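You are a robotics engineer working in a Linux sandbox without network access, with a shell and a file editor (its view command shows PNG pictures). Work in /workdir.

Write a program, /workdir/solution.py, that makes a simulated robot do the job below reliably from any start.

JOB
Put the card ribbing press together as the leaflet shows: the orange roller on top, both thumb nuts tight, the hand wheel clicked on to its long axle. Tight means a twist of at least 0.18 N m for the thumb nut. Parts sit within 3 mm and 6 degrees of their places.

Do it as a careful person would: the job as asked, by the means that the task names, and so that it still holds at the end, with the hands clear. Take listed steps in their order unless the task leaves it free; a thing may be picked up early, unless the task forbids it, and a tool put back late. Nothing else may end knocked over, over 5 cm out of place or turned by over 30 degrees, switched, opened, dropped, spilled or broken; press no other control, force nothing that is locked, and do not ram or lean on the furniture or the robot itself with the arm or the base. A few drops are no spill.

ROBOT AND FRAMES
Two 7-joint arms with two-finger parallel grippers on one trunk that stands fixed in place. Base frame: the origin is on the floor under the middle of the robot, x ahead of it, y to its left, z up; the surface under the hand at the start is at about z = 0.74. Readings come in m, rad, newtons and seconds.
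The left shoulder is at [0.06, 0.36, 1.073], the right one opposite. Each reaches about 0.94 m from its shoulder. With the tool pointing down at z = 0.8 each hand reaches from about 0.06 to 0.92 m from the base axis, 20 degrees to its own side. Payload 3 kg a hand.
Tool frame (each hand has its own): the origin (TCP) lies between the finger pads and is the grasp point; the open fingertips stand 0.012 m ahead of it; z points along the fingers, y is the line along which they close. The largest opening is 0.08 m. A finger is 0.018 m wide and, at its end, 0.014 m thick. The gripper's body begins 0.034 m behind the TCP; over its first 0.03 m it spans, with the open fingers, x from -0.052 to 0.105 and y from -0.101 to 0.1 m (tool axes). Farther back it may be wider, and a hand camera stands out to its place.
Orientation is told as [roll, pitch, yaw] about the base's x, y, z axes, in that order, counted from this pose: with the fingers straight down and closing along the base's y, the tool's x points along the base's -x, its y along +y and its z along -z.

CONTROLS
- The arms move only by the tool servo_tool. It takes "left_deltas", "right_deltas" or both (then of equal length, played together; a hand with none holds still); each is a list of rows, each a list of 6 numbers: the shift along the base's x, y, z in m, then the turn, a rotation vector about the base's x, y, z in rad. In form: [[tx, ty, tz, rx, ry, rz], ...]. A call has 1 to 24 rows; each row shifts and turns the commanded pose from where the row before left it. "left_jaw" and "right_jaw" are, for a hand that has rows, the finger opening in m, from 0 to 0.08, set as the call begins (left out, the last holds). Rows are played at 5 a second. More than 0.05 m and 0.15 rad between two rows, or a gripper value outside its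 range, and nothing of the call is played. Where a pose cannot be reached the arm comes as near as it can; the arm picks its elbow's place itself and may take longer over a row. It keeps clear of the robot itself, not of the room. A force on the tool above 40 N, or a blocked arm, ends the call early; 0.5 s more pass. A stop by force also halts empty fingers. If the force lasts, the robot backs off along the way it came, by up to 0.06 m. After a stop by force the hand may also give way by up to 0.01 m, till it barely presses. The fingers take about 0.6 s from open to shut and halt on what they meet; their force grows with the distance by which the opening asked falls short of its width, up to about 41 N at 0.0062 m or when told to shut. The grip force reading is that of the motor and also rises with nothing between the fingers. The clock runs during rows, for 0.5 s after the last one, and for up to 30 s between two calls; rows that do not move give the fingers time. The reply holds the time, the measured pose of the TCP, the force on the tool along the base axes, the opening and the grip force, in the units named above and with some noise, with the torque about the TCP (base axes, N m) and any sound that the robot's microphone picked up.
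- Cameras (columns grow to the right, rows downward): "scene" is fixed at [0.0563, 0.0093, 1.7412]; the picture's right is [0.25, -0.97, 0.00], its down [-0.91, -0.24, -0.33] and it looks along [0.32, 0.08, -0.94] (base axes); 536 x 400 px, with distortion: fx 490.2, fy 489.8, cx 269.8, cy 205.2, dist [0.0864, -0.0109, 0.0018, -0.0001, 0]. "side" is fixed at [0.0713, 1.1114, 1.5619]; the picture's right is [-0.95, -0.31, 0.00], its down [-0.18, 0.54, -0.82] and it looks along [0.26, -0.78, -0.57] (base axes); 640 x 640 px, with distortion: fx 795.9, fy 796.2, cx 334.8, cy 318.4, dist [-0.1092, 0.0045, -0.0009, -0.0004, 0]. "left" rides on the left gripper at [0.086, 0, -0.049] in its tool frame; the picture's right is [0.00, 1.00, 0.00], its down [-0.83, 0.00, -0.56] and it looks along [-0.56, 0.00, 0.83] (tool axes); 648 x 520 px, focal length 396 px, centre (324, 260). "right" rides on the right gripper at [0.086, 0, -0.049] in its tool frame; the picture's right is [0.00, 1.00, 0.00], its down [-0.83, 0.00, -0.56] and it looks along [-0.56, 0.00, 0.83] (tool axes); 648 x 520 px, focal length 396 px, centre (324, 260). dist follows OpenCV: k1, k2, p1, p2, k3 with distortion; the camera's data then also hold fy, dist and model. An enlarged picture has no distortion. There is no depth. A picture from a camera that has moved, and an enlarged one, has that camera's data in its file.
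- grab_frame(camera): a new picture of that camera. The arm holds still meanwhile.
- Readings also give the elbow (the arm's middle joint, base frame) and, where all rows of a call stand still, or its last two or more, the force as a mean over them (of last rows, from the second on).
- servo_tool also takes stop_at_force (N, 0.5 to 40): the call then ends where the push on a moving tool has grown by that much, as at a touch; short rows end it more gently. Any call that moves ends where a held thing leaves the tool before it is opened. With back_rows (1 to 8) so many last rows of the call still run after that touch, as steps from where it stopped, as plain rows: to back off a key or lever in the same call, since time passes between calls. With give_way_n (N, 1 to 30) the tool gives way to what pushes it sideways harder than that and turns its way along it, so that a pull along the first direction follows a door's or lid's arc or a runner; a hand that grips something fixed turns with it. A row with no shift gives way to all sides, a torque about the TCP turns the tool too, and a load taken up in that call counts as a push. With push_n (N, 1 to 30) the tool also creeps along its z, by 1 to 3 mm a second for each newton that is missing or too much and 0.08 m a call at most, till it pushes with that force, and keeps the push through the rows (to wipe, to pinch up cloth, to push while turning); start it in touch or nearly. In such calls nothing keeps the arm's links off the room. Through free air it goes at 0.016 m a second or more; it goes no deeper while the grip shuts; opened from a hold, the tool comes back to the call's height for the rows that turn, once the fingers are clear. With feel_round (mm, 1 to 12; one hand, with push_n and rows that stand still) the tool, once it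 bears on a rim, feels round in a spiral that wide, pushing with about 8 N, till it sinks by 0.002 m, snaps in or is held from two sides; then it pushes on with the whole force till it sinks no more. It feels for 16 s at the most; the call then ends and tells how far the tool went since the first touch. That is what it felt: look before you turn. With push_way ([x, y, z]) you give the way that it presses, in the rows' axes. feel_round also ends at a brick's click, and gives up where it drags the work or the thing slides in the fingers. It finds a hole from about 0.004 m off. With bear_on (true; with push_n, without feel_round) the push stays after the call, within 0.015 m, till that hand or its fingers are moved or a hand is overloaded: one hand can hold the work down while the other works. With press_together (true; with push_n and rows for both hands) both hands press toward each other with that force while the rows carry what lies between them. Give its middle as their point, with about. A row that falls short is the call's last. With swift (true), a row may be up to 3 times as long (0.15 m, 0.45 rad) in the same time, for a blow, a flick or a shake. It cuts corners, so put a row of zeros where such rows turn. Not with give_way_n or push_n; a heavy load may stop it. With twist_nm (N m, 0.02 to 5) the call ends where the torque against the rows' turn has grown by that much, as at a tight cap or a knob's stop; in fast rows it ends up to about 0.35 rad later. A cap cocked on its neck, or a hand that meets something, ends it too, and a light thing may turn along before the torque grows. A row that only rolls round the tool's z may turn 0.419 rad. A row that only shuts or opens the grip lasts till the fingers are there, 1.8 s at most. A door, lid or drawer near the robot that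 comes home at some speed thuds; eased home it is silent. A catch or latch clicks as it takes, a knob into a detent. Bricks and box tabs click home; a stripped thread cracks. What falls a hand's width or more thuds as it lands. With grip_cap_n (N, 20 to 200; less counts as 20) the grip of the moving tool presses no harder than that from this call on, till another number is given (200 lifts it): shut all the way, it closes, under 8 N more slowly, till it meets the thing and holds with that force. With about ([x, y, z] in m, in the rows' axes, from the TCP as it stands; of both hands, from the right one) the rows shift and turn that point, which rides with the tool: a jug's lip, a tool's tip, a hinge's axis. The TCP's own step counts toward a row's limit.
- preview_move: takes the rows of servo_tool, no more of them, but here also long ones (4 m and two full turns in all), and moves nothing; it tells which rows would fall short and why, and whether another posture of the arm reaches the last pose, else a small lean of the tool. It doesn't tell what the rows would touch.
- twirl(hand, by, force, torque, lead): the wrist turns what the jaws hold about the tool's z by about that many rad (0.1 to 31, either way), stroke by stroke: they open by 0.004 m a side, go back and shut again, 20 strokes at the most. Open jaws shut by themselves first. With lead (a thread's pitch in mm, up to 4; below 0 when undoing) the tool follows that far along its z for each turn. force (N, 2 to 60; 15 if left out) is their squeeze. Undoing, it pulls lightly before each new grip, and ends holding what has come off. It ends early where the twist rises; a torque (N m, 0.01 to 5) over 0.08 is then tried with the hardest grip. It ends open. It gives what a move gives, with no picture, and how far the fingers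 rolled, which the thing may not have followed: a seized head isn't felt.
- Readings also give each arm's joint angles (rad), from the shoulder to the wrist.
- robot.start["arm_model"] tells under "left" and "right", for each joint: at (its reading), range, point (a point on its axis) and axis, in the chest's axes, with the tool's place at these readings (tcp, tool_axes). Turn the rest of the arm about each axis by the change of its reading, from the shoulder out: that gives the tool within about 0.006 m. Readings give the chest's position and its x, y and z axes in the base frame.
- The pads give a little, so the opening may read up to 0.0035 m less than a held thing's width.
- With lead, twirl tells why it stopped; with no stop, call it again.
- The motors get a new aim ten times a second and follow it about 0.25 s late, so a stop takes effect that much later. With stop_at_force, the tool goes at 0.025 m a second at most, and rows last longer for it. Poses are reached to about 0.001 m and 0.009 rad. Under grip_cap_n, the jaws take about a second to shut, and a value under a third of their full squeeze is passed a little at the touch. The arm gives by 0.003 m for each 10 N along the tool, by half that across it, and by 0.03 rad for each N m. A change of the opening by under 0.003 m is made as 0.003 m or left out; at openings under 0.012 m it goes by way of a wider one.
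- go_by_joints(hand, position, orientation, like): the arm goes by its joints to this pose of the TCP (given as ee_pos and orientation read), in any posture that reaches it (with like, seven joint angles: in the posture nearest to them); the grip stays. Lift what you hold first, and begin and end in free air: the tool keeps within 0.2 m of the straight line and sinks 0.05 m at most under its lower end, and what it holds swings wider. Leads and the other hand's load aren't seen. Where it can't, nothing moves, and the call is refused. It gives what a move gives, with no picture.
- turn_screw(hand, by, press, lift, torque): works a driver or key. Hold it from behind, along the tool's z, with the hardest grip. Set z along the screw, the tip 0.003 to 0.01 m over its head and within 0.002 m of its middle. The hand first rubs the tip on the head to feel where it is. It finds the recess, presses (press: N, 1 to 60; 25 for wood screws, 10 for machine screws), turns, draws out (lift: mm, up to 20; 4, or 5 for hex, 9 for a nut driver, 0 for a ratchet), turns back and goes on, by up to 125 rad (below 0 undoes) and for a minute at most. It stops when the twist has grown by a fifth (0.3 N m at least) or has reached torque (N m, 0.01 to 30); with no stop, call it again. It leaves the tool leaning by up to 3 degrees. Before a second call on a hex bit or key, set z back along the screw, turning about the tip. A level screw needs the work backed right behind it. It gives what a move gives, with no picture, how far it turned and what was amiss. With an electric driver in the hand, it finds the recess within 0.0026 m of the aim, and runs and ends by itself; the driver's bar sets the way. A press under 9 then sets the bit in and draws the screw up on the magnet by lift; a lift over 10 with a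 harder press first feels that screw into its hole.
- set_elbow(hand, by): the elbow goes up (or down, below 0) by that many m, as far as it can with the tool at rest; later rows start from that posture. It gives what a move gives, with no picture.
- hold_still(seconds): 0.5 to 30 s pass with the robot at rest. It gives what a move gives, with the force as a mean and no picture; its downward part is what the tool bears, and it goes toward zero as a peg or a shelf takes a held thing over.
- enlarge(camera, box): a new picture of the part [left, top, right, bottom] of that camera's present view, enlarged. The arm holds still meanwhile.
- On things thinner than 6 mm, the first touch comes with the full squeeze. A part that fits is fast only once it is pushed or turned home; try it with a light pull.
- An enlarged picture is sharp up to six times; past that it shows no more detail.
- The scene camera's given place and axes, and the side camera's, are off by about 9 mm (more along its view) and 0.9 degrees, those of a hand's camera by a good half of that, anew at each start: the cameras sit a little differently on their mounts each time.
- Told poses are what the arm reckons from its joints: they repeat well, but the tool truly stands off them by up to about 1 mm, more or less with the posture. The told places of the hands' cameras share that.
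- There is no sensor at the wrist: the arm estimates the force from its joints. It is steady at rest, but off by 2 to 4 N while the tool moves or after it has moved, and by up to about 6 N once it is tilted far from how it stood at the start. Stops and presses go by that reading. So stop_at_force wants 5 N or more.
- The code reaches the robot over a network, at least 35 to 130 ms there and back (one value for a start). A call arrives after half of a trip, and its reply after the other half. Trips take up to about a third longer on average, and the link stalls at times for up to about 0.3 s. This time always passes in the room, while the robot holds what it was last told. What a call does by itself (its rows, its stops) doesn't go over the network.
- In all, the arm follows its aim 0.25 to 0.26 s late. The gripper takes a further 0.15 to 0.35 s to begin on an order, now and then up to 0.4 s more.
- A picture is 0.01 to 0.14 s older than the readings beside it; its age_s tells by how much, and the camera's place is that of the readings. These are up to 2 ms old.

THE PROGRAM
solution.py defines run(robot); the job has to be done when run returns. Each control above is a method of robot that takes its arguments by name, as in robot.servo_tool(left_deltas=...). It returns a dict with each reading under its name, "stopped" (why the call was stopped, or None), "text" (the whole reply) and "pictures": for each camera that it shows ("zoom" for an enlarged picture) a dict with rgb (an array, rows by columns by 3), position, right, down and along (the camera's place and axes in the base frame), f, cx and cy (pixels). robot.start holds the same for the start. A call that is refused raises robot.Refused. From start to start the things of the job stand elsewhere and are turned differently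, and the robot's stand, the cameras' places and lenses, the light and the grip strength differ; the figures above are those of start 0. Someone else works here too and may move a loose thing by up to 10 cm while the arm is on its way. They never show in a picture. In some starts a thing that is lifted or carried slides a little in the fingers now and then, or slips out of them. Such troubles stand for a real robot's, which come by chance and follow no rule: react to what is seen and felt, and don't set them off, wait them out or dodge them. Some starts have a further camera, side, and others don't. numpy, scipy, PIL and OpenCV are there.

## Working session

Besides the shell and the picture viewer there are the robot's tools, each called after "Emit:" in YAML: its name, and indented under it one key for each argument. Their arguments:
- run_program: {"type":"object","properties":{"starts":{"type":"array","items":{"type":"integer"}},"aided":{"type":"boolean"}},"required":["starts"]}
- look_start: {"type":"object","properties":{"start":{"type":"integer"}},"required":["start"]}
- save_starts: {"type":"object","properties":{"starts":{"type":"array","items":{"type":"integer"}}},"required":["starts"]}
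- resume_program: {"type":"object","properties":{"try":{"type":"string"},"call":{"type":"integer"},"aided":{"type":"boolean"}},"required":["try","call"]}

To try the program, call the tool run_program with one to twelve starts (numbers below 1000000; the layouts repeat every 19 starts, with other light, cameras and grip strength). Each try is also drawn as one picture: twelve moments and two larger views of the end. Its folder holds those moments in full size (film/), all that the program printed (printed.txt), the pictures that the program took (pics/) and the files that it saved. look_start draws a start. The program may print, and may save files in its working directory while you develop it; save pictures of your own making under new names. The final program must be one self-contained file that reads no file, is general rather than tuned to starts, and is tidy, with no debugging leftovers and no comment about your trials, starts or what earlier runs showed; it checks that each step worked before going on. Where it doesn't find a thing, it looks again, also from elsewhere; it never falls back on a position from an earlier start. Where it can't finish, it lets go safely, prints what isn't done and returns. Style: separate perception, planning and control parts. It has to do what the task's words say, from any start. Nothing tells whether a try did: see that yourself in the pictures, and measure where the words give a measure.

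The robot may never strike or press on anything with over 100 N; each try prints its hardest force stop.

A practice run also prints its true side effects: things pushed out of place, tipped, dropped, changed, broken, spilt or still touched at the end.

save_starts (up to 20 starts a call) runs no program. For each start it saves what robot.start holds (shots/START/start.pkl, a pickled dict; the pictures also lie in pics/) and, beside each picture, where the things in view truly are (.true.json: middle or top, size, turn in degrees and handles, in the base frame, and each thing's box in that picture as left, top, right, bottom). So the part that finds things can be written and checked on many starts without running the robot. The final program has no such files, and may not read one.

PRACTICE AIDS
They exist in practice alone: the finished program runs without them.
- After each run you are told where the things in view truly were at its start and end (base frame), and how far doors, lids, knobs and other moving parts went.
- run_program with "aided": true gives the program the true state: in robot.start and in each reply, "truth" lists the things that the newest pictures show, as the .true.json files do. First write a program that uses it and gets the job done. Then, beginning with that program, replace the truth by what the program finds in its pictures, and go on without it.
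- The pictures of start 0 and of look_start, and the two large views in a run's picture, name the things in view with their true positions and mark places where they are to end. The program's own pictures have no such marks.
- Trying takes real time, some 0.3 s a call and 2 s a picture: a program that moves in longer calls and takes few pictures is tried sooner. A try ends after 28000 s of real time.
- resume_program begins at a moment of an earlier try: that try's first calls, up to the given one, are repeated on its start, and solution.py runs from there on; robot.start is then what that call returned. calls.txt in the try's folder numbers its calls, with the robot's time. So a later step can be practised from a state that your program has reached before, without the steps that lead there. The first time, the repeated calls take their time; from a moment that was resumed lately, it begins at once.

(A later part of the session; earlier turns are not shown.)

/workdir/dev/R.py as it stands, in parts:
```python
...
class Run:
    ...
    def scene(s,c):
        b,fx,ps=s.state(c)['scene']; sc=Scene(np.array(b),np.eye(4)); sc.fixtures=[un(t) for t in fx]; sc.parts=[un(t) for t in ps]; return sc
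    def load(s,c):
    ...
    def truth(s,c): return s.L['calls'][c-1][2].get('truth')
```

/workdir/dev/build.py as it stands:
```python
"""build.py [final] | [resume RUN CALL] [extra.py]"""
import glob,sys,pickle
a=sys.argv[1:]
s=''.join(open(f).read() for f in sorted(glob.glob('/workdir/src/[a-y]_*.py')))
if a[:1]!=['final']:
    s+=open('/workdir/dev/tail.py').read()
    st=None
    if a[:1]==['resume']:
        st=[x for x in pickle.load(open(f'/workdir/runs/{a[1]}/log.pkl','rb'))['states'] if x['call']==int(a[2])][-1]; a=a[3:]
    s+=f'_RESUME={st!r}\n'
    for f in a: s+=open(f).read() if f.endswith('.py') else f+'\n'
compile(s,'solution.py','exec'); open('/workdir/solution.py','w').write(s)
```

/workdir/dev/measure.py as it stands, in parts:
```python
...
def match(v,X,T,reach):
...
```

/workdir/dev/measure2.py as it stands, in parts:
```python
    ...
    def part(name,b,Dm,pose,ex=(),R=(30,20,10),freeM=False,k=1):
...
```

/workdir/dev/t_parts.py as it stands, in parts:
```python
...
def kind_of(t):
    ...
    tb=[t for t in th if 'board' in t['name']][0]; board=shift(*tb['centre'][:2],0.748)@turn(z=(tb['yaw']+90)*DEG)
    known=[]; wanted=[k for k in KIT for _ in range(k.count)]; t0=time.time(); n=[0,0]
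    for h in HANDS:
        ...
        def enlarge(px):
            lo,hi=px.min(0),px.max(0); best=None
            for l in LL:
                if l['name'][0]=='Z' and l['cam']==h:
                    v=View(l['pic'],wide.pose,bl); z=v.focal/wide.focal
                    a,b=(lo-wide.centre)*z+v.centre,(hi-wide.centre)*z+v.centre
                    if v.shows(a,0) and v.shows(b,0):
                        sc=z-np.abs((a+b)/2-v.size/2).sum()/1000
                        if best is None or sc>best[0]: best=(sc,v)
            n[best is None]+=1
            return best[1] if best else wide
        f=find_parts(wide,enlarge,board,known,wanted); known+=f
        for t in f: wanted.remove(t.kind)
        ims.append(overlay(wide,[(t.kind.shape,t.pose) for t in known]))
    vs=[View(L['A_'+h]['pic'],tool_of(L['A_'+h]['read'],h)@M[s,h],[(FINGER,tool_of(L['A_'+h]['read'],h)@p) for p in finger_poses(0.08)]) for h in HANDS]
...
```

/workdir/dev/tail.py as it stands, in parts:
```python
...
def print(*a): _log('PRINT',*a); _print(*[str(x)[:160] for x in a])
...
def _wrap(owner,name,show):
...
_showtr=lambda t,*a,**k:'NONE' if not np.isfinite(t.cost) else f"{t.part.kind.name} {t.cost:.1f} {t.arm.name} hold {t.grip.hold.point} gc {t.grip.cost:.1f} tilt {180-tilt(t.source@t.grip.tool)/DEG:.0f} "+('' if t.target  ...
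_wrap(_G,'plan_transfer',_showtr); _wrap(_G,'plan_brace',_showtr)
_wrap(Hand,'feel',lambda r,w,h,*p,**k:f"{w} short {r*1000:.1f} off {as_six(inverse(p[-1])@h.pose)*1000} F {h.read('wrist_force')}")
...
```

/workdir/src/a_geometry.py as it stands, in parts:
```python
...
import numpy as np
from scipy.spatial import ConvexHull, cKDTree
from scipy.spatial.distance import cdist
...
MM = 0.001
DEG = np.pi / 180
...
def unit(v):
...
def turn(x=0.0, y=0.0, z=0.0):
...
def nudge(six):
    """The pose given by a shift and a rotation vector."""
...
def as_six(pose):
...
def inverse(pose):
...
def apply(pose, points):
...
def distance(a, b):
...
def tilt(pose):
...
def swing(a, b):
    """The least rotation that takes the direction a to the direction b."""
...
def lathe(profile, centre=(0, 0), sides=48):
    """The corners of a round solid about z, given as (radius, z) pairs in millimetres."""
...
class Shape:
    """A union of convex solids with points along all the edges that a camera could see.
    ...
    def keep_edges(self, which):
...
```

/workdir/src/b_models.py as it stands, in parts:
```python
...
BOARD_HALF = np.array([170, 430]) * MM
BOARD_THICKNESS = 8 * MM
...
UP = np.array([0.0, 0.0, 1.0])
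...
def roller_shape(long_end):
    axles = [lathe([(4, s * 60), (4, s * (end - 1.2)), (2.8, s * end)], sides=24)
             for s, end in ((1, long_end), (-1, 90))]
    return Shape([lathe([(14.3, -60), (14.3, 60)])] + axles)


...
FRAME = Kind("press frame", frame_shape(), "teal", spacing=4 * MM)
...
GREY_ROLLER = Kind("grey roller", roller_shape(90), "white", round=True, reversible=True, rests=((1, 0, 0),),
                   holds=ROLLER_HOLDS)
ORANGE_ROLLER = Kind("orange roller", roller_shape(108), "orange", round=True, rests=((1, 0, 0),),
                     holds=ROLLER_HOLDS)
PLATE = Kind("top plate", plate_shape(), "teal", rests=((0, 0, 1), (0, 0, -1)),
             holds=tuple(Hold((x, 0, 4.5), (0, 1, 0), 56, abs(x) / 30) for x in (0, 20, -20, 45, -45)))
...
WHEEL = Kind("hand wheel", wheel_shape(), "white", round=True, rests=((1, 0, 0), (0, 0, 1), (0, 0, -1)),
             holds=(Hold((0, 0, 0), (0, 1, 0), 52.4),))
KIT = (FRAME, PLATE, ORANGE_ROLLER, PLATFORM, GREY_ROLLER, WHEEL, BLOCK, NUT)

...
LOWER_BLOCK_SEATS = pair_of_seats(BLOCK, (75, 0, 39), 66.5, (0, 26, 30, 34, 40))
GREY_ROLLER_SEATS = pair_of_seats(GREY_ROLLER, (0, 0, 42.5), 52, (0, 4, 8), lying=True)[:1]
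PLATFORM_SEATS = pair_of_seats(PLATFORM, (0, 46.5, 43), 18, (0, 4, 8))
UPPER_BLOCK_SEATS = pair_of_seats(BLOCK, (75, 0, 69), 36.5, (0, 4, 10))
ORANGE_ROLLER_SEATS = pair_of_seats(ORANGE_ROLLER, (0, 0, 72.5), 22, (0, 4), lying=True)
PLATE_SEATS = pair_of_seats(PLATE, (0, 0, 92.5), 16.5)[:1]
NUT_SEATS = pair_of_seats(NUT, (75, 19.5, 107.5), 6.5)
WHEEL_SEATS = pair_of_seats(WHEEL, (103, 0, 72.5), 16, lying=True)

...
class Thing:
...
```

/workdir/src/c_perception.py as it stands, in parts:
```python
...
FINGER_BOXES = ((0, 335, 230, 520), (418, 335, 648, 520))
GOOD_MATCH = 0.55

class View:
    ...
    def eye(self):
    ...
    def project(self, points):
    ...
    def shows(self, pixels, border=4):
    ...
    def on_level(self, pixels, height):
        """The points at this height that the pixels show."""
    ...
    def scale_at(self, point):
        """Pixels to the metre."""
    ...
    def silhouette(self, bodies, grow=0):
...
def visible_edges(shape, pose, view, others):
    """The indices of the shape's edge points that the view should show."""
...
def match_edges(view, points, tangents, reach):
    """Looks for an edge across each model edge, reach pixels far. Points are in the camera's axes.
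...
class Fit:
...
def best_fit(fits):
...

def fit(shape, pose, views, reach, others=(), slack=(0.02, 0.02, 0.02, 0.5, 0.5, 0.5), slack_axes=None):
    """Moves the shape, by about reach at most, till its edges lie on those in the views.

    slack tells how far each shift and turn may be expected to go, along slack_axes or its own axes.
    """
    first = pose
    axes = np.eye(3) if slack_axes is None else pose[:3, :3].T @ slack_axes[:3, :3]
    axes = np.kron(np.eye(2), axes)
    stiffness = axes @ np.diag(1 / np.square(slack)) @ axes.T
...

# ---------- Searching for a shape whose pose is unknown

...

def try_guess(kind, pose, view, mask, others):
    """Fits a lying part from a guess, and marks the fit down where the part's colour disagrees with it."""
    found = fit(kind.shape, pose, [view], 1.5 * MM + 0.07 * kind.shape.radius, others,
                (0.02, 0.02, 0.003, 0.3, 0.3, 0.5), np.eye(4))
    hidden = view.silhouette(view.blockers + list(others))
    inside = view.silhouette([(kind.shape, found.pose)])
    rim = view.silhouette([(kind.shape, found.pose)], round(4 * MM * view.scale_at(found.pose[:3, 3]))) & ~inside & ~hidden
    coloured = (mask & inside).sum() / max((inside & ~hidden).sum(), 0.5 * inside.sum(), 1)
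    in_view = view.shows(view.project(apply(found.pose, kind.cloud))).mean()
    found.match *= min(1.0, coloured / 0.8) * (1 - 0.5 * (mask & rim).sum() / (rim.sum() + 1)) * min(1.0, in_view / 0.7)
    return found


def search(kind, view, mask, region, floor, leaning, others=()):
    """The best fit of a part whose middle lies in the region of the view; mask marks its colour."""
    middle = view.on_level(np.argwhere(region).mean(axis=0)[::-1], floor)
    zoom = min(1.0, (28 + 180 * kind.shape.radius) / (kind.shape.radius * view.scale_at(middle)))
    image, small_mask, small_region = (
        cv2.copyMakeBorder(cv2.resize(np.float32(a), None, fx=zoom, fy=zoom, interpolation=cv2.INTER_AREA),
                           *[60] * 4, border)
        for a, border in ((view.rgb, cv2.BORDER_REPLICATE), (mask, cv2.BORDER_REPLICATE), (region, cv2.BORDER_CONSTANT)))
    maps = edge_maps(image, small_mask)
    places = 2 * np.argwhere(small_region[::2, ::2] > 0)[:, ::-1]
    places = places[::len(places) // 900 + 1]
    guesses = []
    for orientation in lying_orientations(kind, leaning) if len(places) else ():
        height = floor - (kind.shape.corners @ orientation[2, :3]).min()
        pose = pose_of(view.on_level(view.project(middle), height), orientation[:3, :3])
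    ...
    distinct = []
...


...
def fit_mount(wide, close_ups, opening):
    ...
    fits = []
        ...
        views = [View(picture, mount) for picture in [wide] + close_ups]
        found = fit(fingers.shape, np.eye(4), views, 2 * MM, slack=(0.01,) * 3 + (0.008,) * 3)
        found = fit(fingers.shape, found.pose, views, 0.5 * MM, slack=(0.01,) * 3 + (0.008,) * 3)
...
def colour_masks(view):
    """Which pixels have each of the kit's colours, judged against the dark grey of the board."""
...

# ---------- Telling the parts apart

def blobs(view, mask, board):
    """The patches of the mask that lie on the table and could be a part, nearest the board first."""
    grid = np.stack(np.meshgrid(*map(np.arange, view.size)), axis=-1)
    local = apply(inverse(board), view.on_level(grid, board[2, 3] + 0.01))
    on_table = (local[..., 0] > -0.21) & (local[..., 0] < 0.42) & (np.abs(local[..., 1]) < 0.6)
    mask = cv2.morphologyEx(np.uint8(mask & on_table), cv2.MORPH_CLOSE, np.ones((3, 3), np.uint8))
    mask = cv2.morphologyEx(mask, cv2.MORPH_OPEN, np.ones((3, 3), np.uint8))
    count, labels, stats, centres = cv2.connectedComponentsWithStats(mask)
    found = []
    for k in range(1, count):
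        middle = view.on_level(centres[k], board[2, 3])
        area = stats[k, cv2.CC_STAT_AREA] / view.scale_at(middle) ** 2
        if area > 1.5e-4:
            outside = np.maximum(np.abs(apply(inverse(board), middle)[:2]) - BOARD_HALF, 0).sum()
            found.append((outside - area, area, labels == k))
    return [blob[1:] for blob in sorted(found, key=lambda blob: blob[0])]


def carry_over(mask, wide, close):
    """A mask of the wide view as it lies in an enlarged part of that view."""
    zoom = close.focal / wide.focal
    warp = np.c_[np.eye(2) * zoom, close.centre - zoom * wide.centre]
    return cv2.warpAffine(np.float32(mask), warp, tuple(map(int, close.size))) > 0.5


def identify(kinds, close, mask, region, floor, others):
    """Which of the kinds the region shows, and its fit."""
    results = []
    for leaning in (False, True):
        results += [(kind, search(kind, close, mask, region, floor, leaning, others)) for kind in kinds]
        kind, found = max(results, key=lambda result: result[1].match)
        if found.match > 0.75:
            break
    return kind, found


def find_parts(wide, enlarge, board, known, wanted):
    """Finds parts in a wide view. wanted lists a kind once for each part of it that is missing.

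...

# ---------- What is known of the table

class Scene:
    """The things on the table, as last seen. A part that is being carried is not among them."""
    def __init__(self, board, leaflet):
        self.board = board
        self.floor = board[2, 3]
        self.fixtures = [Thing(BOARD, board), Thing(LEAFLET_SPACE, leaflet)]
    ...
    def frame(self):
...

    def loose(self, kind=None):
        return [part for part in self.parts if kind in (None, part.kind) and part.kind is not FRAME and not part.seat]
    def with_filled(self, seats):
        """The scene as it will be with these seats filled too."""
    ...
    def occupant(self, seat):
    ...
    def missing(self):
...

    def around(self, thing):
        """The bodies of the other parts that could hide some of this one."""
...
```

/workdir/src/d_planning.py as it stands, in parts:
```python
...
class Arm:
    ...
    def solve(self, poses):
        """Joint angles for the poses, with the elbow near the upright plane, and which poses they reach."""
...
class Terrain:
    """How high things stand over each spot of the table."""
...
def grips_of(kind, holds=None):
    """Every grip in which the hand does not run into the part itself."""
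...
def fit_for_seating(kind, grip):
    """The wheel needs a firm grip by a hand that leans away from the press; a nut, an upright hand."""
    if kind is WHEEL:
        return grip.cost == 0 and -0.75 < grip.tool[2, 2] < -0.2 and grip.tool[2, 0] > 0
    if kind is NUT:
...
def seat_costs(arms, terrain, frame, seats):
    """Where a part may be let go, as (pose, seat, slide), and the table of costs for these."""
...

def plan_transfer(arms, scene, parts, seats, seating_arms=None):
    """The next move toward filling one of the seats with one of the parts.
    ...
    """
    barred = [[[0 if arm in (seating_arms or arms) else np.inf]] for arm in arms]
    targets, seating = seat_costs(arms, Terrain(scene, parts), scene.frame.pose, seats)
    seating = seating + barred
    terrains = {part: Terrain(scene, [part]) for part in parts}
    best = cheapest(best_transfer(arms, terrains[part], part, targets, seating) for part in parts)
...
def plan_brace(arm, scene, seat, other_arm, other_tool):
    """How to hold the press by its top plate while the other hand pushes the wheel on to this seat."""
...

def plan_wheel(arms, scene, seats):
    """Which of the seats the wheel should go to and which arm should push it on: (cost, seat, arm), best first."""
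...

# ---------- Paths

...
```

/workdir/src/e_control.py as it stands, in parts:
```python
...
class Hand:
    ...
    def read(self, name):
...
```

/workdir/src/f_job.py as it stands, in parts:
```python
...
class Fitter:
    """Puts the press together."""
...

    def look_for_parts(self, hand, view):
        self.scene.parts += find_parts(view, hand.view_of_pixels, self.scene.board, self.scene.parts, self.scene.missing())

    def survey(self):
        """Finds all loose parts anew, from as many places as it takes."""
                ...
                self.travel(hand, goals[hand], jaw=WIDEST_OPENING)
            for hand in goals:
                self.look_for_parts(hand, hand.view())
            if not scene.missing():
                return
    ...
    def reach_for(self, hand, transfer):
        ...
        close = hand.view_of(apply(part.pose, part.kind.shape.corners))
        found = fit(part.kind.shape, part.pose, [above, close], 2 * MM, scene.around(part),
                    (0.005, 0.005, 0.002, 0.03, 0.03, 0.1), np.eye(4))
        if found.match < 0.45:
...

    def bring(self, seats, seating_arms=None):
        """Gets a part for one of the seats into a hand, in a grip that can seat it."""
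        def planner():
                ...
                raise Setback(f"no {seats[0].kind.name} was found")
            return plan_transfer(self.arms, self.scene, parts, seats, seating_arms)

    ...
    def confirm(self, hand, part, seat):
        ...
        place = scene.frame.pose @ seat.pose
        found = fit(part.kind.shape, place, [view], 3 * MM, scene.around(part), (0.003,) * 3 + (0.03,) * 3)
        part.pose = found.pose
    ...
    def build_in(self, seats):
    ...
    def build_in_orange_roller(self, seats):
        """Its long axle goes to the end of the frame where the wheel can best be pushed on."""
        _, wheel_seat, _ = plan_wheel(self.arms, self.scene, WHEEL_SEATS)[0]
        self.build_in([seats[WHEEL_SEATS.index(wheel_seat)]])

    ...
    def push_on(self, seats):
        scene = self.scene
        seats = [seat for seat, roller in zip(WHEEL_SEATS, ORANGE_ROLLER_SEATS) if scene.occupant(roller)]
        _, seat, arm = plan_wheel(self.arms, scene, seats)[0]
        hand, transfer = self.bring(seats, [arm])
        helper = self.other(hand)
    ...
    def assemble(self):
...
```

View /workdir/view/m.png

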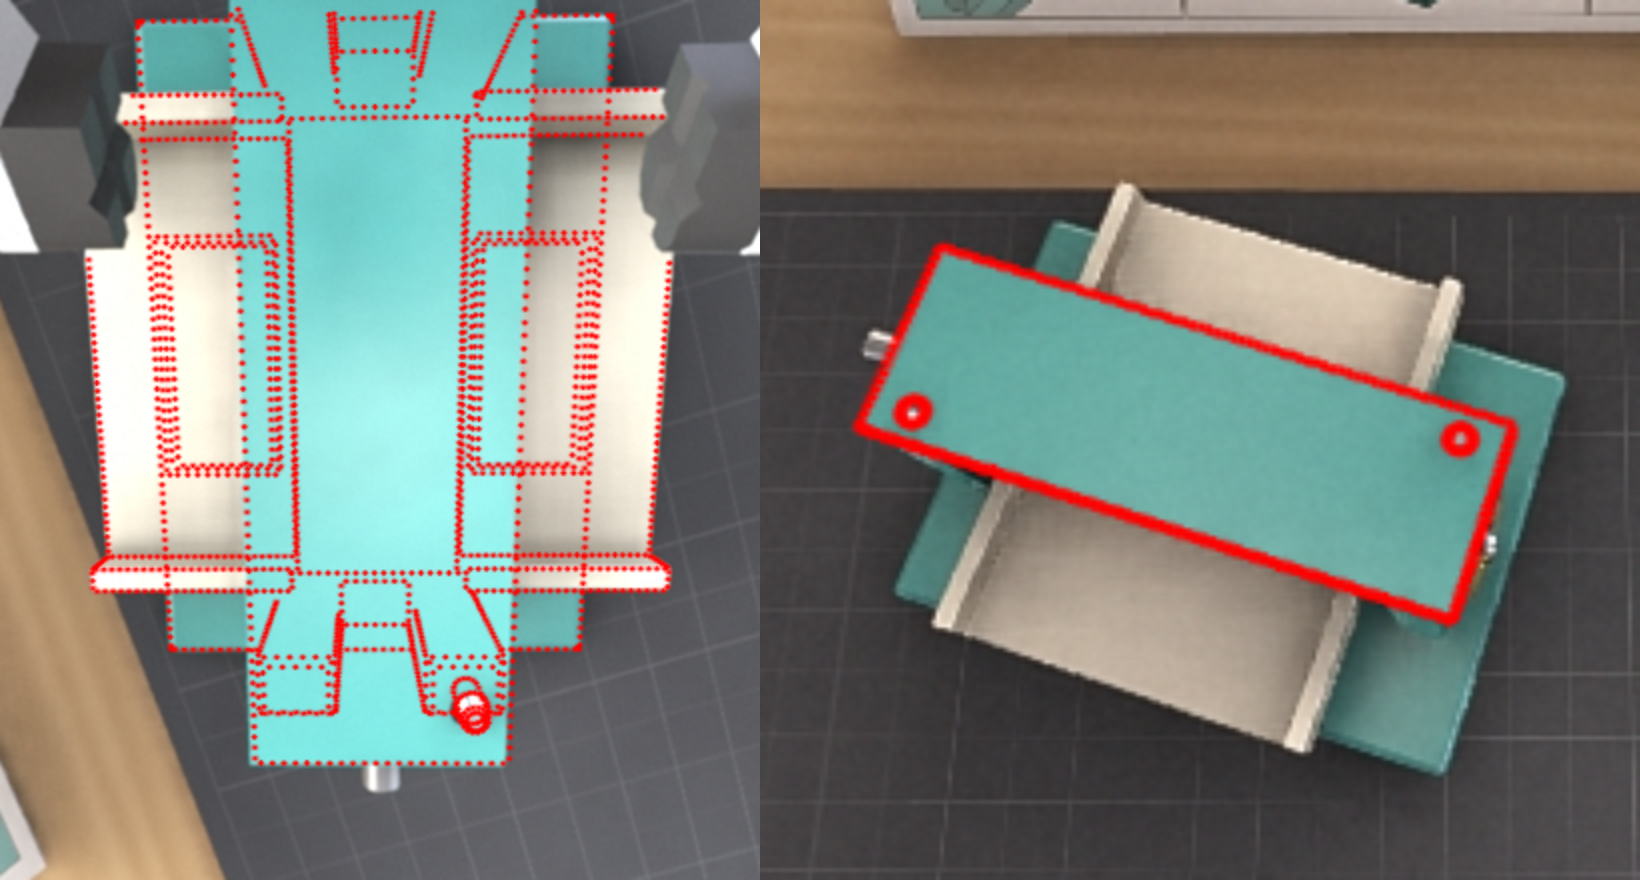

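```bash
cd /workdir; python - <<'E'
p='src/b_models.py'; s=open(p).read()
s=s.replace("lathe([(14.3, -60), (14.3, 60)])","lathe([(14.45, -60), (14.45, 60)])")
s=s.replace("(0, 0, 42.5), 52,","(0, 0, 44), 50,").replace("(0, 0, 72.5), 22,","(0, 0, 74), 20,").replace("(103, 0, 72.5)","(103, 0, 74)")
open(p,'w').write(s)

p='src/c_perception.py'; s=open(p).read()
a=s.index("def fit(shape"); b=s.index("# ---------- Searching for a shape")
s=s[:a]+'''def fit(shape, pose, views, reach, others=(), slack=(0.02, 0.02, 0.02, 0.5, 0.5, 0.5), slack_axes=None, swell=0.2 * MM):
    """Moves the shape, by about reach at most, till its edges lie on those in the views.

    slack tells how far each shift and turn may be expected to go, along slack_axes or its own axes.
    swell tells by how much blur and glare may make the shape look thicker or thinner than it is.
    """
    first, swollen = pose, 0.0
    axes = np.eye(3) if slack_axes is None else pose[:3, :3].T @ slack_axes[:3, :3]
    axes = block_diag(axes, axes, 1)
    stiffness = axes @ np.diag(1 / np.square([*slack, swell])) @ axes.T
    scales = [view.scale_at(pose[:3, 3]) for view in views]
    stages = int(np.ceil(np.log2(max(reach * max(scales) / 2.5, 1)))) + 1
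    outward = unit(shape.normal_a + shape.normal_b)
    hits = []
    for stage in range(stages):
        seen = [visible_edges(shape, pose, view, others) for view in views]
        for _ in range(3):
            hessian, gradient, hits = stiffness.copy(), -stiffness @ np.r_[as_six(inverse(first) @ pose), swollen], []
            for view, index, scale in zip(views, seen, scales):
                if len(index) == 0:
                    continue
                pixels = max(reach * scale / 2 ** stage, 2.5)
                local = inverse(view.pose) @ pose
                points = apply(local, shape.points[index] + swollen * outward[index])
                normals, offsets, strength = match_edges(view, points, shape.tangents[index] @ local[:3, :3].T, pixels)
                slope = np.c_[normals, -np.sum(normals * points[:, :2], axis=1) / points[:, 2]]
                slope = view.focal / points[:, 2:] * slope @ local[:3, :3]
                slope = np.c_[slope, np.cross(shape.points[index], slope), np.sum(slope * outward[index], axis=1)]
                weights = np.clip((strength - 1) / 15, 0, 1) / (pixels * (1 + (offsets / (0.35 * pixels)) ** 2)) ** 2
                hessian += slope.T @ (slope * weights[:, None])
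                gradient += slope.T @ (weights * offsets)
                hits.append(np.clip((strength - 1) / 4, 0, 1) * (np.abs(offsets) < np.clip(0.4 * MM * scale, 1, 2)))
            step = np.linalg.solve(hessian, gradient)
            pose, swollen = pose @ nudge(step[:6]), swollen + step[6]
    hits = np.concatenate(hits + [np.zeros(1)])
    return Fit(pose, float(hits.mean()), len(hits) - 1)


'''+s[b:]
a=s.index("def try_guess("); b=s.index("def search(")
s=s[:a]+'''def explained(kind, pose, view, inside):
    """The share of the edges in the picture, inside the part's outline, that its model accounts for."""
    scale = view.scale_at(pose[:3, 3])
    dx, dy = (np.linalg.norm(cv2.Sobel(view.image, -1, *order), axis=2) / 8 for order in ((1, 0), (0, 1)))
    edges = np.clip(np.hypot(dx, dy) / 5 - 1, 0, 1) * inside
    index = visible_edges(kind.shape, pose, view, ())
    columns, rows = np.round(view.project(apply(pose, kind.shape.points[index]))).astype(int).T
    elsewhere = np.ones(inside.shape, np.uint8)
    elsewhere[rows, columns] = 0
    near = cv2.distanceTransform(elsewhere, cv2.DIST_L2, 3) < 2 + 0.5 * MM * scale
    return (edges * near).sum() / (edges.sum() + 1)


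def try_guess(kind, pose, view, mask, others):
    """Fits a lying part from a guess, and marks the fit down for colours and edges that speak against it."""
    found = fit(kind.shape, pose, [view], 1.5 * MM + 0.07 * kind.shape.radius, others,
                (0.02, 0.02, 0.003, 0.3, 0.3, 0.5), np.eye(4), 0.1 * MM)
    body, scale = [(kind.shape, found.pose)], view.scale_at(found.pose[:3, 3])
    shown = ~view.silhouette(view.blockers + list(others))
    inside = view.silhouette(body)
    rim = view.silhouette(body, round(4 * MM * scale)) & ~inside & shown
    coloured = (mask & inside).sum() / max((inside & shown).sum(), 0.5 * inside.sum(), 1)
    in_view = view.shows(view.project(apply(found.pose, kind.cloud))).mean()
    found.match *= min(1.0, coloured / 0.8) * (1 - 0.5 * (mask & rim).sum() / (rim.sum() + 1)) * min(1.0, in_view / 0.7)
    if kind.colour == "brass":
        found.match *= min(1.0, 0.1 + explained(kind, found.pose, view, inside & shown))
    return found


'''+s[b:]
s=s.replace('''def search(kind, view, mask, region, floor, leaning, others=()):
    """The best fit of a part whose middle lies in the region of the view; mask marks its colour."""
    middle = view.on_level(np.argwhere(region).mean(axis=0)[::-1], floor)
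''','''def search(kind, view, mask, region, floor, leaning, others):
    """The best fit of a part that lies on this floor with its middle in the region; mask marks its colour."""
    middle = view.on_level(np.argwhere(region).mean(axis=0)[::-1], floor)
''')
s=s.replace("slack=(0.01,) * 3 + (0.008,) * 3)","slack=(0.01,) * 3 + (0.008,) * 3, swell=0.01 * MM)")
a=s.index("# ---------- Telling the parts apart"); b=s.index("# ---------- What is known of the table")
s=s[:a]+'''# ---------- Telling the parts apart

def blobs(view, mask, scene):
    """The patches of the mask that lie on the table and could be a part, nearest the board first."""
    grid = view.on_level(np.stack(np.meshgrid(*map(np.arange, view.size)), axis=-1), scene.floor + 0.01)
    x, y, _ = apply(inverse(scene.board), grid).transpose(2, 0, 1)
    behind, beside, _ = apply(inverse(scene.leaflet), grid).transpose(2, 0, 1)
    on_table = (x > -0.21) & (x < 0.42) & (np.abs(y) < 0.62) & ((behind < 0.01) | (np.abs(beside) > 0.215))
    mask = cv2.morphologyEx(np.uint8(mask & on_table), cv2.MORPH_CLOSE, np.ones((3, 3), np.uint8))
    mask = cv2.morphologyEx(mask, cv2.MORPH_OPEN, np.ones((3, 3), np.uint8))
    count, labels, stats, centres = cv2.connectedComponentsWithStats(mask)
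    found = []
    for k in range(1, count):
        middle = view.on_level(centres[k], scene.floor)
        area = stats[k, cv2.CC_STAT_AREA] / view.scale_at(middle) ** 2
        if area > 1.5e-4:
            found.append((max(scene.beyond_board(middle), 0) - area, area, labels == k))
    return [blob[1:] for blob in sorted(found, key=lambda blob: blob[0])]


def carry_over(mask, wide, close):
    """A mask of the wide view as it lies in an enlarged part of that view."""
    zoom = close.focal / wide.focal
    warp = np.c_[np.eye(2) * zoom, close.centre - zoom * wide.centre]
    return cv2.warpAffine(np.float32(mask), warp, tuple(map(int, close.size))) > 0.5


def long_axle_ahead(pose, view):
    """The orange roller's pose, turned end for end if the view shows the long axle at the other end."""
    def evidence(end):
        stub = fit(AXLE_STUB, end, [view], MM, slack=(1e-5,) * 6)
        return (stub.match - 0.4) * min(stub.edges, 20)

    return max((pose, pose @ turn(x=np.pi)), key=evidence)


def identify(kinds, view, mask, region, scene, others):
    """Which of the kinds the region shows, and its fit."""
    beyond = scene.beyond_board(view.on_level(np.argwhere(region).mean(axis=0)[::-1], scene.floor + 0.015))
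    results = []
    for leaning in (False, True):
        for kind in kinds:
            on_table = beyond > (-0.7 * kind.shape.radius if leaning else 0)
            results.append((kind, search(kind, view, mask, region, scene.floor - BOARD_THICKNESS * on_table, leaning, others)))
        kind, found = max(results, key=lambda result: result[1].match)
        if found.match > 0.75:
            break
    if kind is ORANGE_ROLLER:
        found.pose = long_axle_ahead(found.pose, view)
    return kind, found


def find_parts(wide, enlarge, scene):
    """Adds to the scene those of its missing parts that a wide view shows.

    enlarge(pixels) gives a close view of a piece of the wide one.
    """
    masks = colour_masks(wide)
    for colour in ("teal", "orange", "white", "brass"):
        dismissed = np.zeros_like(masks[colour])
        while any(kind.colour == colour for kind in scene.missing()):
            bodies = [part.body for part in scene.parts]
            mask = masks[colour] & ~wide.silhouette([part.body for part in scene.parts if part.kind.colour == colour], 2)
            patches = blobs(wide, mask & ~dismissed, scene)
            if not patches:
                break
            area, patch = patches[0]
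            kinds = [kind for kind in KIT if kind in scene.missing() and kind.colour == colour
                     and 0.25 * kind.least_area < area < 4 * kind.most_area]
            if kinds:
                pixels = np.argwhere(patch)[:, ::-1]
                middle = pixels.mean(axis=0)
                span = 1.3 * np.sqrt(len(pixels)) if colour == "white" or colour == "orange" else 0
                close = enlarge(np.vstack([pixels, middle + (pixels - middle) * (1.8 if span else 1)]))
                region = cv2.morphologyEx(np.uint8(patch), cv2.MORPH_CLOSE, np.ones((15, 15), np.uint8))
                kind, found = identify(kinds, close, carry_over(mask, wide, close), carry_over(region, wide, close),
                                       scene, [body for body in bodies if close.silhouette([body]).any()])
                if found.match > GOOD_MATCH:
                    scene.parts.append(Thing(kind, found.pose))
                    continue
            dismissed |= patch


def find_again(part, view, scene):
    """Finds a loose part near where it was last seen."""
    mask, others = colour_masks(view)[part.kind.colour], scene.around(part)
    found = try_guess(part.kind, part.pose, view, mask, others)
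    near = np.zeros(mask.shape, np.uint8)
    cv2.circle(near, tuple(map(int, view.project(part.position))), int(0.012 * view.scale_at(part.position)), 1, -1)
    if near.any() and (found.match < 0.7 or part.kind.colour == "brass"):
        found = best_fit([found, identify([part.kind], view, mask, near > 0, scene, others)[1]])
    if part.kind is ORANGE_ROLLER:
        found.pose = long_axle_ahead(found.pose, view)
    return found


'''+s[b:]
s=s.replace('''                span = 1.3 * np.sqrt(len(pixels)) if colour == "white" or colour == "orange" else 0
                close = enlarge(np.vstack([pixels, middle + (pixels - middle) * (1.8 if span else 1)]))
''','''                has_axles = GREY_ROLLER in kinds or ORANGE_ROLLER in kinds
                close = enlarge(middle + (pixels - middle) * (1.7 if has_axles else 1))
''')
s=s.replace("GOOD_MATCH = 0.55","GOOD_MATCH = 0.45")
s=s.replace('''        self.board = board
''','''        self.board, self.leaflet = board, leaflet
''')
s=s.replace('''    def loose(self, kind=None):''','''    def beyond_board(self, point):
        return (np.abs(apply(inverse(self.board), point)[:2]) - BOARD_HALF).max()

    def loose(self, kind=None):''')
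open(p,'w').write(s)

p='src/a_geometry.py'; s=open(p).read()
s=s.replace("from scipy.spatial import Conv","from scipy.linalg import block_diag\nfrom scipy.spatial import Conv")
open(p,'w').write(s)
p='src/b_models.py'; s=open(p).read()
s=s.replace("KIT = (FRAME,","AXLE_STUB = Shape([lathe([(4, 92), (4, 106.8), (2.8, 108)], sides=24)])\nAXLE_STUB.keep_edges(AXLE_STUB.points[:, 2] > 93 * MM)\nKIT = (FRAME,")
open(p,'w').write(s)

p='src/d_planning.py'; s=open(p).read()
a=s.index("def plan_wheel("); b=s.index("# ---------- Paths")
s=s[:a]+'''def bracing_costs(arms, scene, seat):
    """What it costs the other arm to hold the press: a table by the arm and the grip that push the wheel on."""
    finished = scene.with_filled(PLATFORM_SEATS + PLATE_SEATS + NUT_SEATS)
    finished.parts = [finished.frame] + finished.built_in
    targets, seating = seat_costs(arms, Terrain(finished), scene.frame.pose, [seat])
    costs = np.full((len(arms), len(grips_of(WHEEL))), np.inf)
    for a, g in np.argwhere(np.isfinite(seating.min(axis=1))):
        tool = targets[seating[a, :, g].argmin()][0] @ grips_of(WHEEL)[g].tool
        costs[a, g] = plan_brace(arms[1 - a], finished, seat, arms[a], tool).cost
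    return costs


def wheel_end(arms, scene):
    """The index of the end of the frame at which the wheel is easier to push on."""
    def cost(seat):
        later = copy.copy(scene)
        later.parts = [scene.frame] + scene.built_in + scene.loose(WHEEL)
        return plan_transfer(arms, later, scene.loose(WHEEL), [seat], bracing_costs(arms, scene, seat)).cost

    return int(np.argmin([cost(seat) for seat in WHEEL_SEATS]))


'''+s[b:]
s=s.replace("def plan_transfer(arms, scene, parts, seats, seating_arms=None):","def plan_transfer(arms, scene, parts, seats, extra_costs=np.zeros((1, 1))):")
s=s.replace("    barred = [[[0 if arm in (seating_arms or arms) else np.inf]] for arm in arms]\n","")
s=s.replace("    seating = seating + barred\n","    seating = seating + extra_costs[:, None]\n")
s=s.replace("return grip.cost == 0 and -0.75","return -0.75").replace("The wheel needs a firm grip by a hand","The wheel needs a hand")
open(p,'w').write(s)

p='src/f_job.py'; s=open(p).read()
s=s.replace('''    def look_for_parts(self, hand, view):
        self.scene.parts += find_parts(view, hand.view_of_pixels, self.scene.board, self.scene.parts, self.scene.missing())

''','')
s=s.replace("self.look_for_parts(hand, hand.view())","find_parts(hand.view(), hand.view_of_pixels, scene)")
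s=s.replace("def bring(self, seats, seating_arms=None):","def bring(self, seats, *extra_costs):").replace("parts, seats, seating_arms)","parts, seats, *extra_costs)")
s=s.replace('''        _, wheel_seat, _ = plan_wheel(self.arms, self.scene, WHEEL_SEATS)[0]
        self.build_in([seats[WHEEL_SEATS.index(wheel_seat)]])''','''        self.build_in([seats[wheel_end(self.arms, self.scene)]])''')
s=s.replace('''        seats = [seat for seat, roller in zip(WHEEL_SEATS, ORANGE_ROLLER_SEATS) if scene.occupant(roller)]
        _, seat, arm = plan_wheel(self.arms, scene, seats)[0]
        hand, transfer = self.bring(seats, [arm])''','''        seat = next(seat for seat, roller in zip(seats, ORANGE_ROLLER_SEATS) if scene.occupant(roller))
        hand, transfer = self.bring([seat], bracing_costs(self.arms, scene, seat))''')
s=s.replace("scene.around(part), (0.003,) * 3 + (0.03,) * 3)","scene.around(part),\n                    (0.003, 0.003, 0.0003, 0.02, 0.02, 0.03), swing(UP, unit(view.eye - place[:3, 3])))")
open(p,'w').write(s)
for p in('dev/tail.py','dev/R.py'):
    s=open(p).read(); s=s.replace("Scene(np.array(b),np.eye(4))","Scene(np.array(b),np.array(fx[1][1]))").replace("; _wrap(_G,'plan_brace',_showtr)","; _wrap(_G,'plan_brace',lambda t,w,*a:w=='push_on' and _showtr(t))"); open(p,'w').write(s)
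p='dev/t_parts.py'; s=open(p).read()
s=s.replace("    known=[]; wanted=[k for k in KIT for _ in range(k.count)];","    sc=Scene(*pickle.load(open('dev/scenes.pkl','rb'))[s][:2]); known=sc.parts;")
s=s.replace("""        f=find_parts(wide,enlarge,board,known,wanted); known+=f
        for t in f: wanted.remove(t.kind)
""","        find_parts(wide,enlarge,sc); wanted=sc.missing()\n")
s=s.replace("lo,hi=px.min(0),px.max(0);","m=px.mean(0); px=m+(px-m)*0.7; lo,hi=px.min(0),px.max(0);")
open(p,'w').write(s)
E
cat > dev/t_again.py <<'E'
from R import *
r=Run(sys.argv[1])
import re
for line in open(f'runs/{r.name}/dev.txt'):
    m=re.match(r'\[(\d+) .*find_again (.*) m=(\S+)',line)
    if m:
        c=int(m[1]); v=r.view(c); sc=r.scene(c-1); k=[k for k in KIT if k.name==m[2]][0]
        p=min(sc.loose(k),key=lambda p:np.linalg.norm((p.position-r.V[c]['tool'][:3,3])[:2])); f=find_again(p,v,sc)
        T=[t for t in r.truth(c) or [] if kind_of(t) is k]; mid=apply(f.pose,(k.shape.low+k.shape.high)/2)
        t=min(T,key=lambda t:np.linalg.norm(mid-t['centre'])) if T else None
        alt=try_guess(k,f.pose@turn(x=np.pi),v,colour_masks(v)[k.colour],sc.around(p)).match
        print(c,k.name,m[3],'%.2f flipped %.2f'%(f.match,alt),t and ((mid-t['centre'])*1000,t['tilt']),round(tilt(f.pose)/DEG,1))
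E
python dev/t_again.py 007_start3 & python dev/t_parts.py > /tmp/parts.txt; wait; cat /tmp/parts.txt
```

```text
38 bearing block 0.76 0.78 flipped 0.48 (array([-0.02, -0.27, -0.2 ]), 0) 1.1
54 bearing block 0.48 0.81 flipped 0.52 (array([ 0.6 ,  0.72, -0.22]), 0) 1.6
58 bearing block 0.52 0.74 flipped 0.44 (array([ 0.46,  0.48, -0.12]), 0) 1.2
74 grey roller 0.65 0.82 flipped 0.83 (array([-0.37,  0.17,  0.27]), 90) 89.5
96 feed platform 0.70 0.73 flipped 0.16 (array([-0.1 ,  0.29, -0.49]), 0) 0.5
115 feed platform 0.87 0.87 flipped 0.19 (array([ 0.39, -0.19, -0.36]), 0) 0.4
132 bearing block 0.75 0.75 flipped 0.53 (array([-0.04,  0.04,  0.25]), 0) 0.7
148 bearing block 0.80 0.80 flipped 0.33 (array([-0.02,  0.11,  0.2 ]), 0) 0.7
153 bearing block 0.80 0.82 flipped 0.55 (array([-0.06,  0.08,  0.08]), 0) 0.5
158 bearing block 0.78 0.77 flipped 0.35 (array([ 0.26, -0.11,  0.31]), 0) 0.6
163 bearing block 0.82 0.84 flipped 0.56 (array([-0.42,  0.01, -0.02]), 0) 0.9
179 orange roller 0.77 0.77 flipped 0.77 (array([-0.14,  0.31,  0.36]), 90) 90.0
198 top plate 0.93 0.92 flipped 0.66 (array([ 0.05, -0.35,  1.28]), 0) 0.4
3 missing [] 26.2s [10, 8]
    top plate [-0.44  3.1   5.89] 1 0
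    hand wheel [206.24 197.68  -8.77] 112 90
4 missing [] 18.4s [10, 6]
    feed platform [-327.35  153.39    1.76] 11 0
    hand wheel [-239.32  792.08   -9.76] 97 90
5 missing [] 26.3s [10, 8]
    hand wheel [188.88 273.04  -8.78] 113 90
7 missing [] 19.5s [11, 7]
    hand wheel [232.59 164.74  -8.9 ] 110 90
8 missing [] 27.0s [11, 10]
10 missing [] 24.7s [11, 7]
12 missing [] 25.6s [13, 7]
    top plate [ 0.7  -2.67 -6.91] 8 0
13 missing [] 21.4s [11, 7]
    hand wheel [230.81 222.78  -7.79] 68 90
16 missing [] 19.6s [9, 8]
    top plate [-0.81  3.47  5.74] 1 0
    hand wheel [ 54.09 120.34  -0.68] 114 90
    thumb nut [-2.46 -0.93  0.29] 8 0
17 missing [] 23.0s [13, 5]
    hand wheel [219.99 165.77  -8.79] 111 90
```

```bash
cd /workdir; python dev/t_parts.py 4 17 >/dev/null
```

```text
(no output)
```

View /workdir/view/m.png

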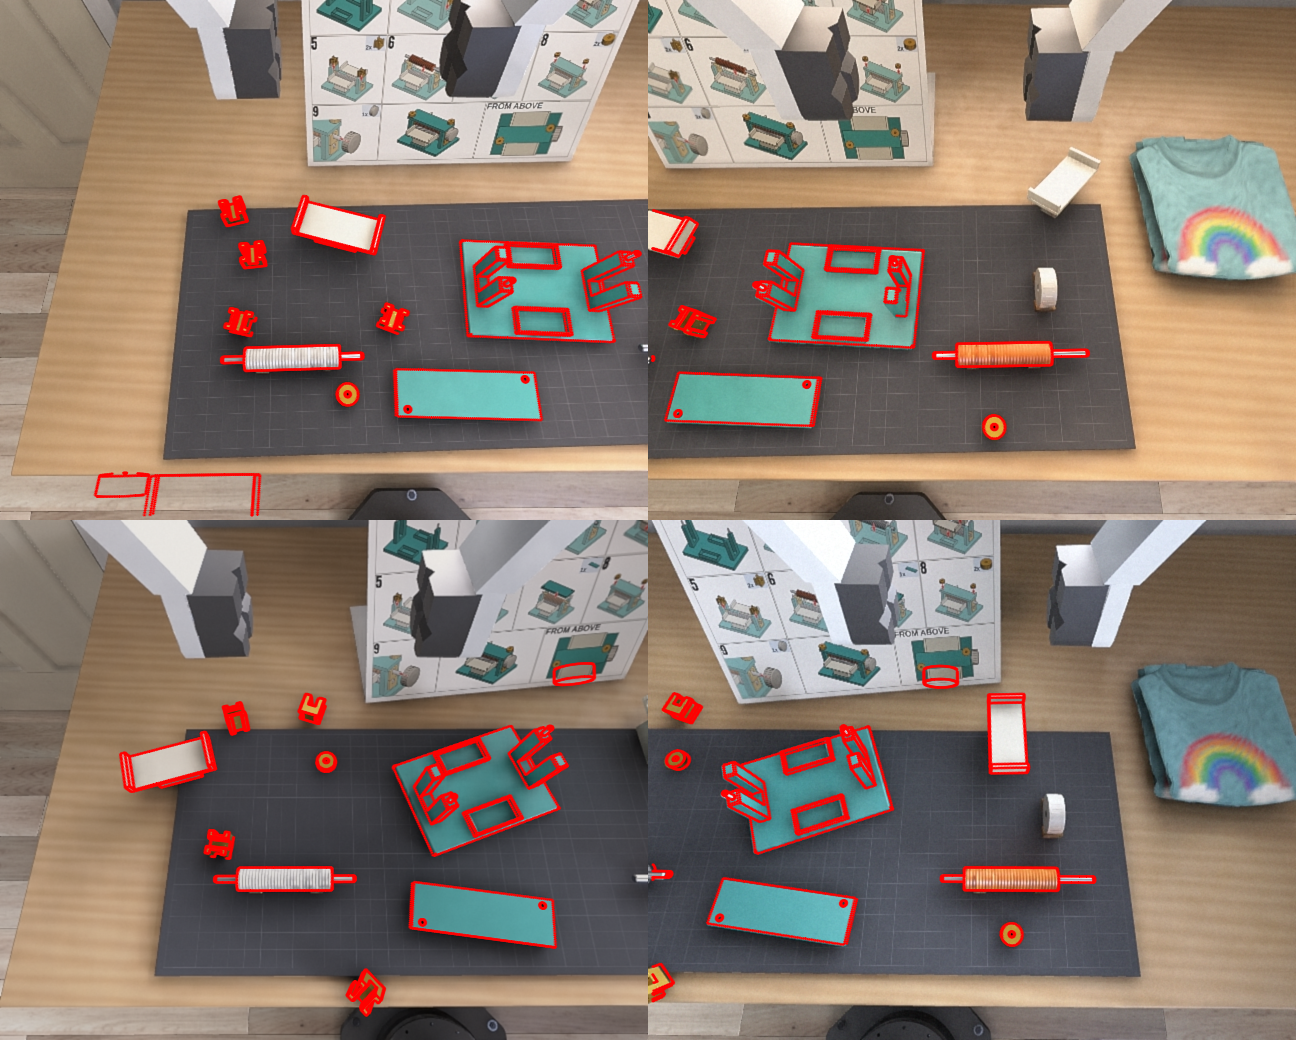

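```bash
cd /workdir; python - <<'E'
p='src/c_perception.py'; s=open(p).read()
s=s.replace('''    x, y, _ = apply(inverse(scene.board), grid).transpose(2, 0, 1)
    behind, beside, _ = apply(inverse(scene.leaflet), grid).transpose(2, 0, 1)
    on_table = (x > -0.21) & (x < 0.42) & (np.abs(y) < 0.62) & ((behind < 0.01) | (np.abs(beside) > 0.215))
    mask = cv2.morphologyEx(np.uint8(mask & on_table),''','''    mask = cv2.morphologyEx(np.uint8(mask & scene.on_table(grid)),''')
s=s.replace('''    def loose(self, kind=None):''','''    def on_table(self, points):
        """Which points lie over the open table, where a part could be."""
        local, by_leaflet = apply(inverse(self.board), points), apply(inverse(self.leaflet), points)
        return ((local[..., 0] > -0.207) & (local[..., 0] < 0.42) & (np.abs(local[..., 1]) < 0.62)
                & ((by_leaflet[..., 0] < -0.005) | (np.abs(by_leaflet[..., 1]) > 0.22)))

    def loose(self, kind=None):''')
s=s.replace('''    """Adds to the scene those of its missing parts that a wide view shows.
''','''    """Adds to the scene those of its missing parts that a wide view shows, and gives the doubtful finds.
''')
s=s.replace("    masks = colour_masks(wide)\n","    masks, doubtful = colour_masks(wide), []\n")
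s=s.replace('''                if found.match > GOOD_MATCH:
                    scene.parts.append(Thing(kind, found.pose))
                    continue
            dismissed |= patch
''','''                match = found.match * scene.on_table(found.pose[:3, 3])
                if match > (FAIR_MATCH if kind is FRAME else GOOD_MATCH):
                    scene.parts.append(Thing(kind, found.pose))
                    continue
                if match > FAIR_MATCH:
                    doubtful.append((match, Thing(kind, found.pose)))
            dismissed |= patch
    return doubtful
''')
s=s.replace("GOOD_MATCH = 0.45","GOOD_MATCH = 0.58\nFAIR_MATCH = 0.42")
s=s.replace('''    def around(self, thing):''','''    def fill_up(self, doubtful):
        """Takes the best of the doubtful finds for the parts that are still missing."""
        for _, thing in sorted(doubtful, key=lambda find: -find[0]):
            if thing.kind in self.missing() and all(distance(thing.pose, part.pose) > 0.02 for part in self.parts):
                self.parts.append(thing)

    def around(self, thing):''')
open(p,'w').write(s)
p='src/f_job.py'; s=open(p).read()
s=s.replace('''            for hand in goals:
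                find_parts(hand.view(), hand.view_of_pixels, scene)
''','''            scene.fill_up([find for hand in goals for find in find_parts(hand.view(), hand.view_of_pixels, scene)])
''')
open(p,'w').write(s)
p='dev/t_parts.py'; s=open(p).read()
s=s.replace("        find_parts(wide,enlarge,sc); wanted=sc.missing()\n","        D=(D if h=='right' else [])+find_parts(wide,enlarge,sc)\n        if h=='right': print('  doubtful',[(round(m,2),t.kind.name) for m,t in D]) if D else 0; sc.fill_up(D)\n        wanted=sc.missing()\n")
open(p,'w').write(s)
E
cat > dev/x1.py <<'E'
def _EXPERIMENT(robot):
    f=Fitter(robot); s=f.scene
    p=s.loose(PLATE)[0]; p.seat=PLATE_SEATS[0]; p.pose=s.frame.pose@p.seat.pose
    o=[x for x in s.parts if x.kind is ORANGE_ROLLER][0]; o.seat=ORANGE_ROLLER_SEATS[1-ORANGE_ROLLER_SEATS.index(o.seat)]; o.pose=s.frame.pose@o.seat.pose
    f.assemble()
ATTEMPTS=1
E
python dev/build.py resume 007_start3 213 dev/x1.py; (python dev/t_parts.py > /tmp/parts.txt 2>&1 &)
```

```text
(no output)
```

Emit:
resume_program:
  try: "007_start3"
  call: 213
  aided: true

```text
start 3: the program ran to its end; ended at 650 s after 25 calls; force stops 0; side effects: none; picture: runs/008_start3/film.png
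truly, at the start (base frame, m): press frame middle [0.636, 0.051, 0.802], turned 73.0 degrees; bearing block middle [0.454, 0.126, 0.763], turned 48.0 degrees; bearing block middle [0.833, 0.344, 0.755], turned -26.0 degrees; bearing block middle [0.446, 0.261, 0.763], turned 17.0 degrees; bearing block middle [0.73, 0.246, 0.763], turned 170.0 degrees; ribbed roller middle [0.52, 0.27, 0.765], turned -3.0 degrees; ribbed roller middle [0.52, -0.279, 0.765], turned 4.0 degrees; feed platform middle [0.675, 0.421, 0.777], turned 81.0 degrees; feed platform middle [0.636, -0.412, 0.777], turned -178.0 degrees; top plate middle [0.485, 0.0, 0.756], turned -90.0 degrees; thumb nut middle [0.423, -0.037, 0.755], turned -97.0 degrees; thumb nut middle [0.645, -0.231, 0.755], turned -158.0 degrees; hand wheel middle [0.605, -0.33, 0.776], turned -91.0 degrees; black project board middle [0.575, 0.0, 0.751], turned -90.0 degrees; folded teal t-shirt middle [0.745, -0.582, 0.771], turned -89.0 degrees
truly, at the end (base frame, m): press frame middle [0.635, 0.05, 0.802], turned 72.0 degrees; bearing block middle [0.658, 0.122, 0.787], turned 72.0 degrees; bearing block middle [0.612, -0.021, 0.787], turned -108.0 degrees; bearing block middle [0.612, -0.021, 0.817], turned -107.0 degrees; bearing block middle [0.657, 0.122, 0.817], turned -108.0 degrees; ribbed roller middle [0.635, 0.05, 0.792], turned 162.0 degrees; ribbed roller middle [0.638, 0.06, 0.822], turned 163.0 degrees; feed platform middle [0.679, 0.036, 0.791], turned 72.0 degrees; feed platform middle [0.59, 0.065, 0.791], turned -108.0 degrees; top plate middle [0.634, 0.051, 0.84], turned -108.0 degrees; thumb nut middle [0.63, -0.027, 0.855], turned -128.0 degrees; thumb nut middle [0.645, -0.231, 0.755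], turned -158.0 degrees; hand wheel middle [0.605, -0.33, 0.776], turned -160.0 degrees; black project board middle [0.575, 0.0, 0.751], turned -90.0 degrees; ribbing press leaflet middle [0.906, -0.018, 0.873], turned -89.0 degrees
time: 478.8
left_ee_pos: [0.2703, 0.7196, 1.0801]
left_orientation: [-0.002, 0.0, 1.004]
left_wrist_force: [-0.1, 1.3, 1.2]
left_mean force: [-0.05, 1.53, 1.26]
time: 539.9
left_ee_pos: [0.2702, 0.7196, 1.0801]
left_orientation: [-0.002, 0.0, 1.004]
left_wrist_force: [-0.7, 0.5, 0.4]
left_mean force: [-0.85, 0.53, 0.44]
time: 617.8
left_ee_pos: [0.2703, 0.7196, 1.0801]
left_orientation: [-0.002, 0.0, 1.004]
left_wrist_force: [1.3, 1.5, 1.4]
left_mean force: [1.19, 1.7, 1.32]
le
time: 646.5
left_ee_pos: [0.2702, 0.7196, 1.0801]
left_orientation: [-0.002, 0.0, 1.004]
left_wrist_force: [1.2, 1.6, 1.7]
left_mean force: [1.21, 1.55, 1.56]
l
Setback: the thumb nut does not sit right
t)
         ~~~~~~~~~~~~~~~~~~~~~^^^^^^^
  File "solution.py", line 1857, in _EXPERIMENT
    f.assemble()
    ~~~~~~~~~~^^
  File "solution.py", line 1755, in assemble
    action([seat for seat in seats if not self.scene.occupant(seat)])
    ~~~~~~^^^^^^^^^^^^^^^^^^^^^^^^^^^^^^^^^^^^^^^^^^^^^^^^^^^^^^^^^^^
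  File "solution.py", line 1688, in screw_on
    self.confirm(hand, part, transfer.seat)
    ~~~~~~~~~~~~^^^^^^^^^^^^^^^^^^^^^^^^^^^
  File "solution.py", line 1664, in confirm
    raise Setback(f"the {part.kind.name} does not sit right")
<run_path>.Setback: the thumb nut does not sit right
```

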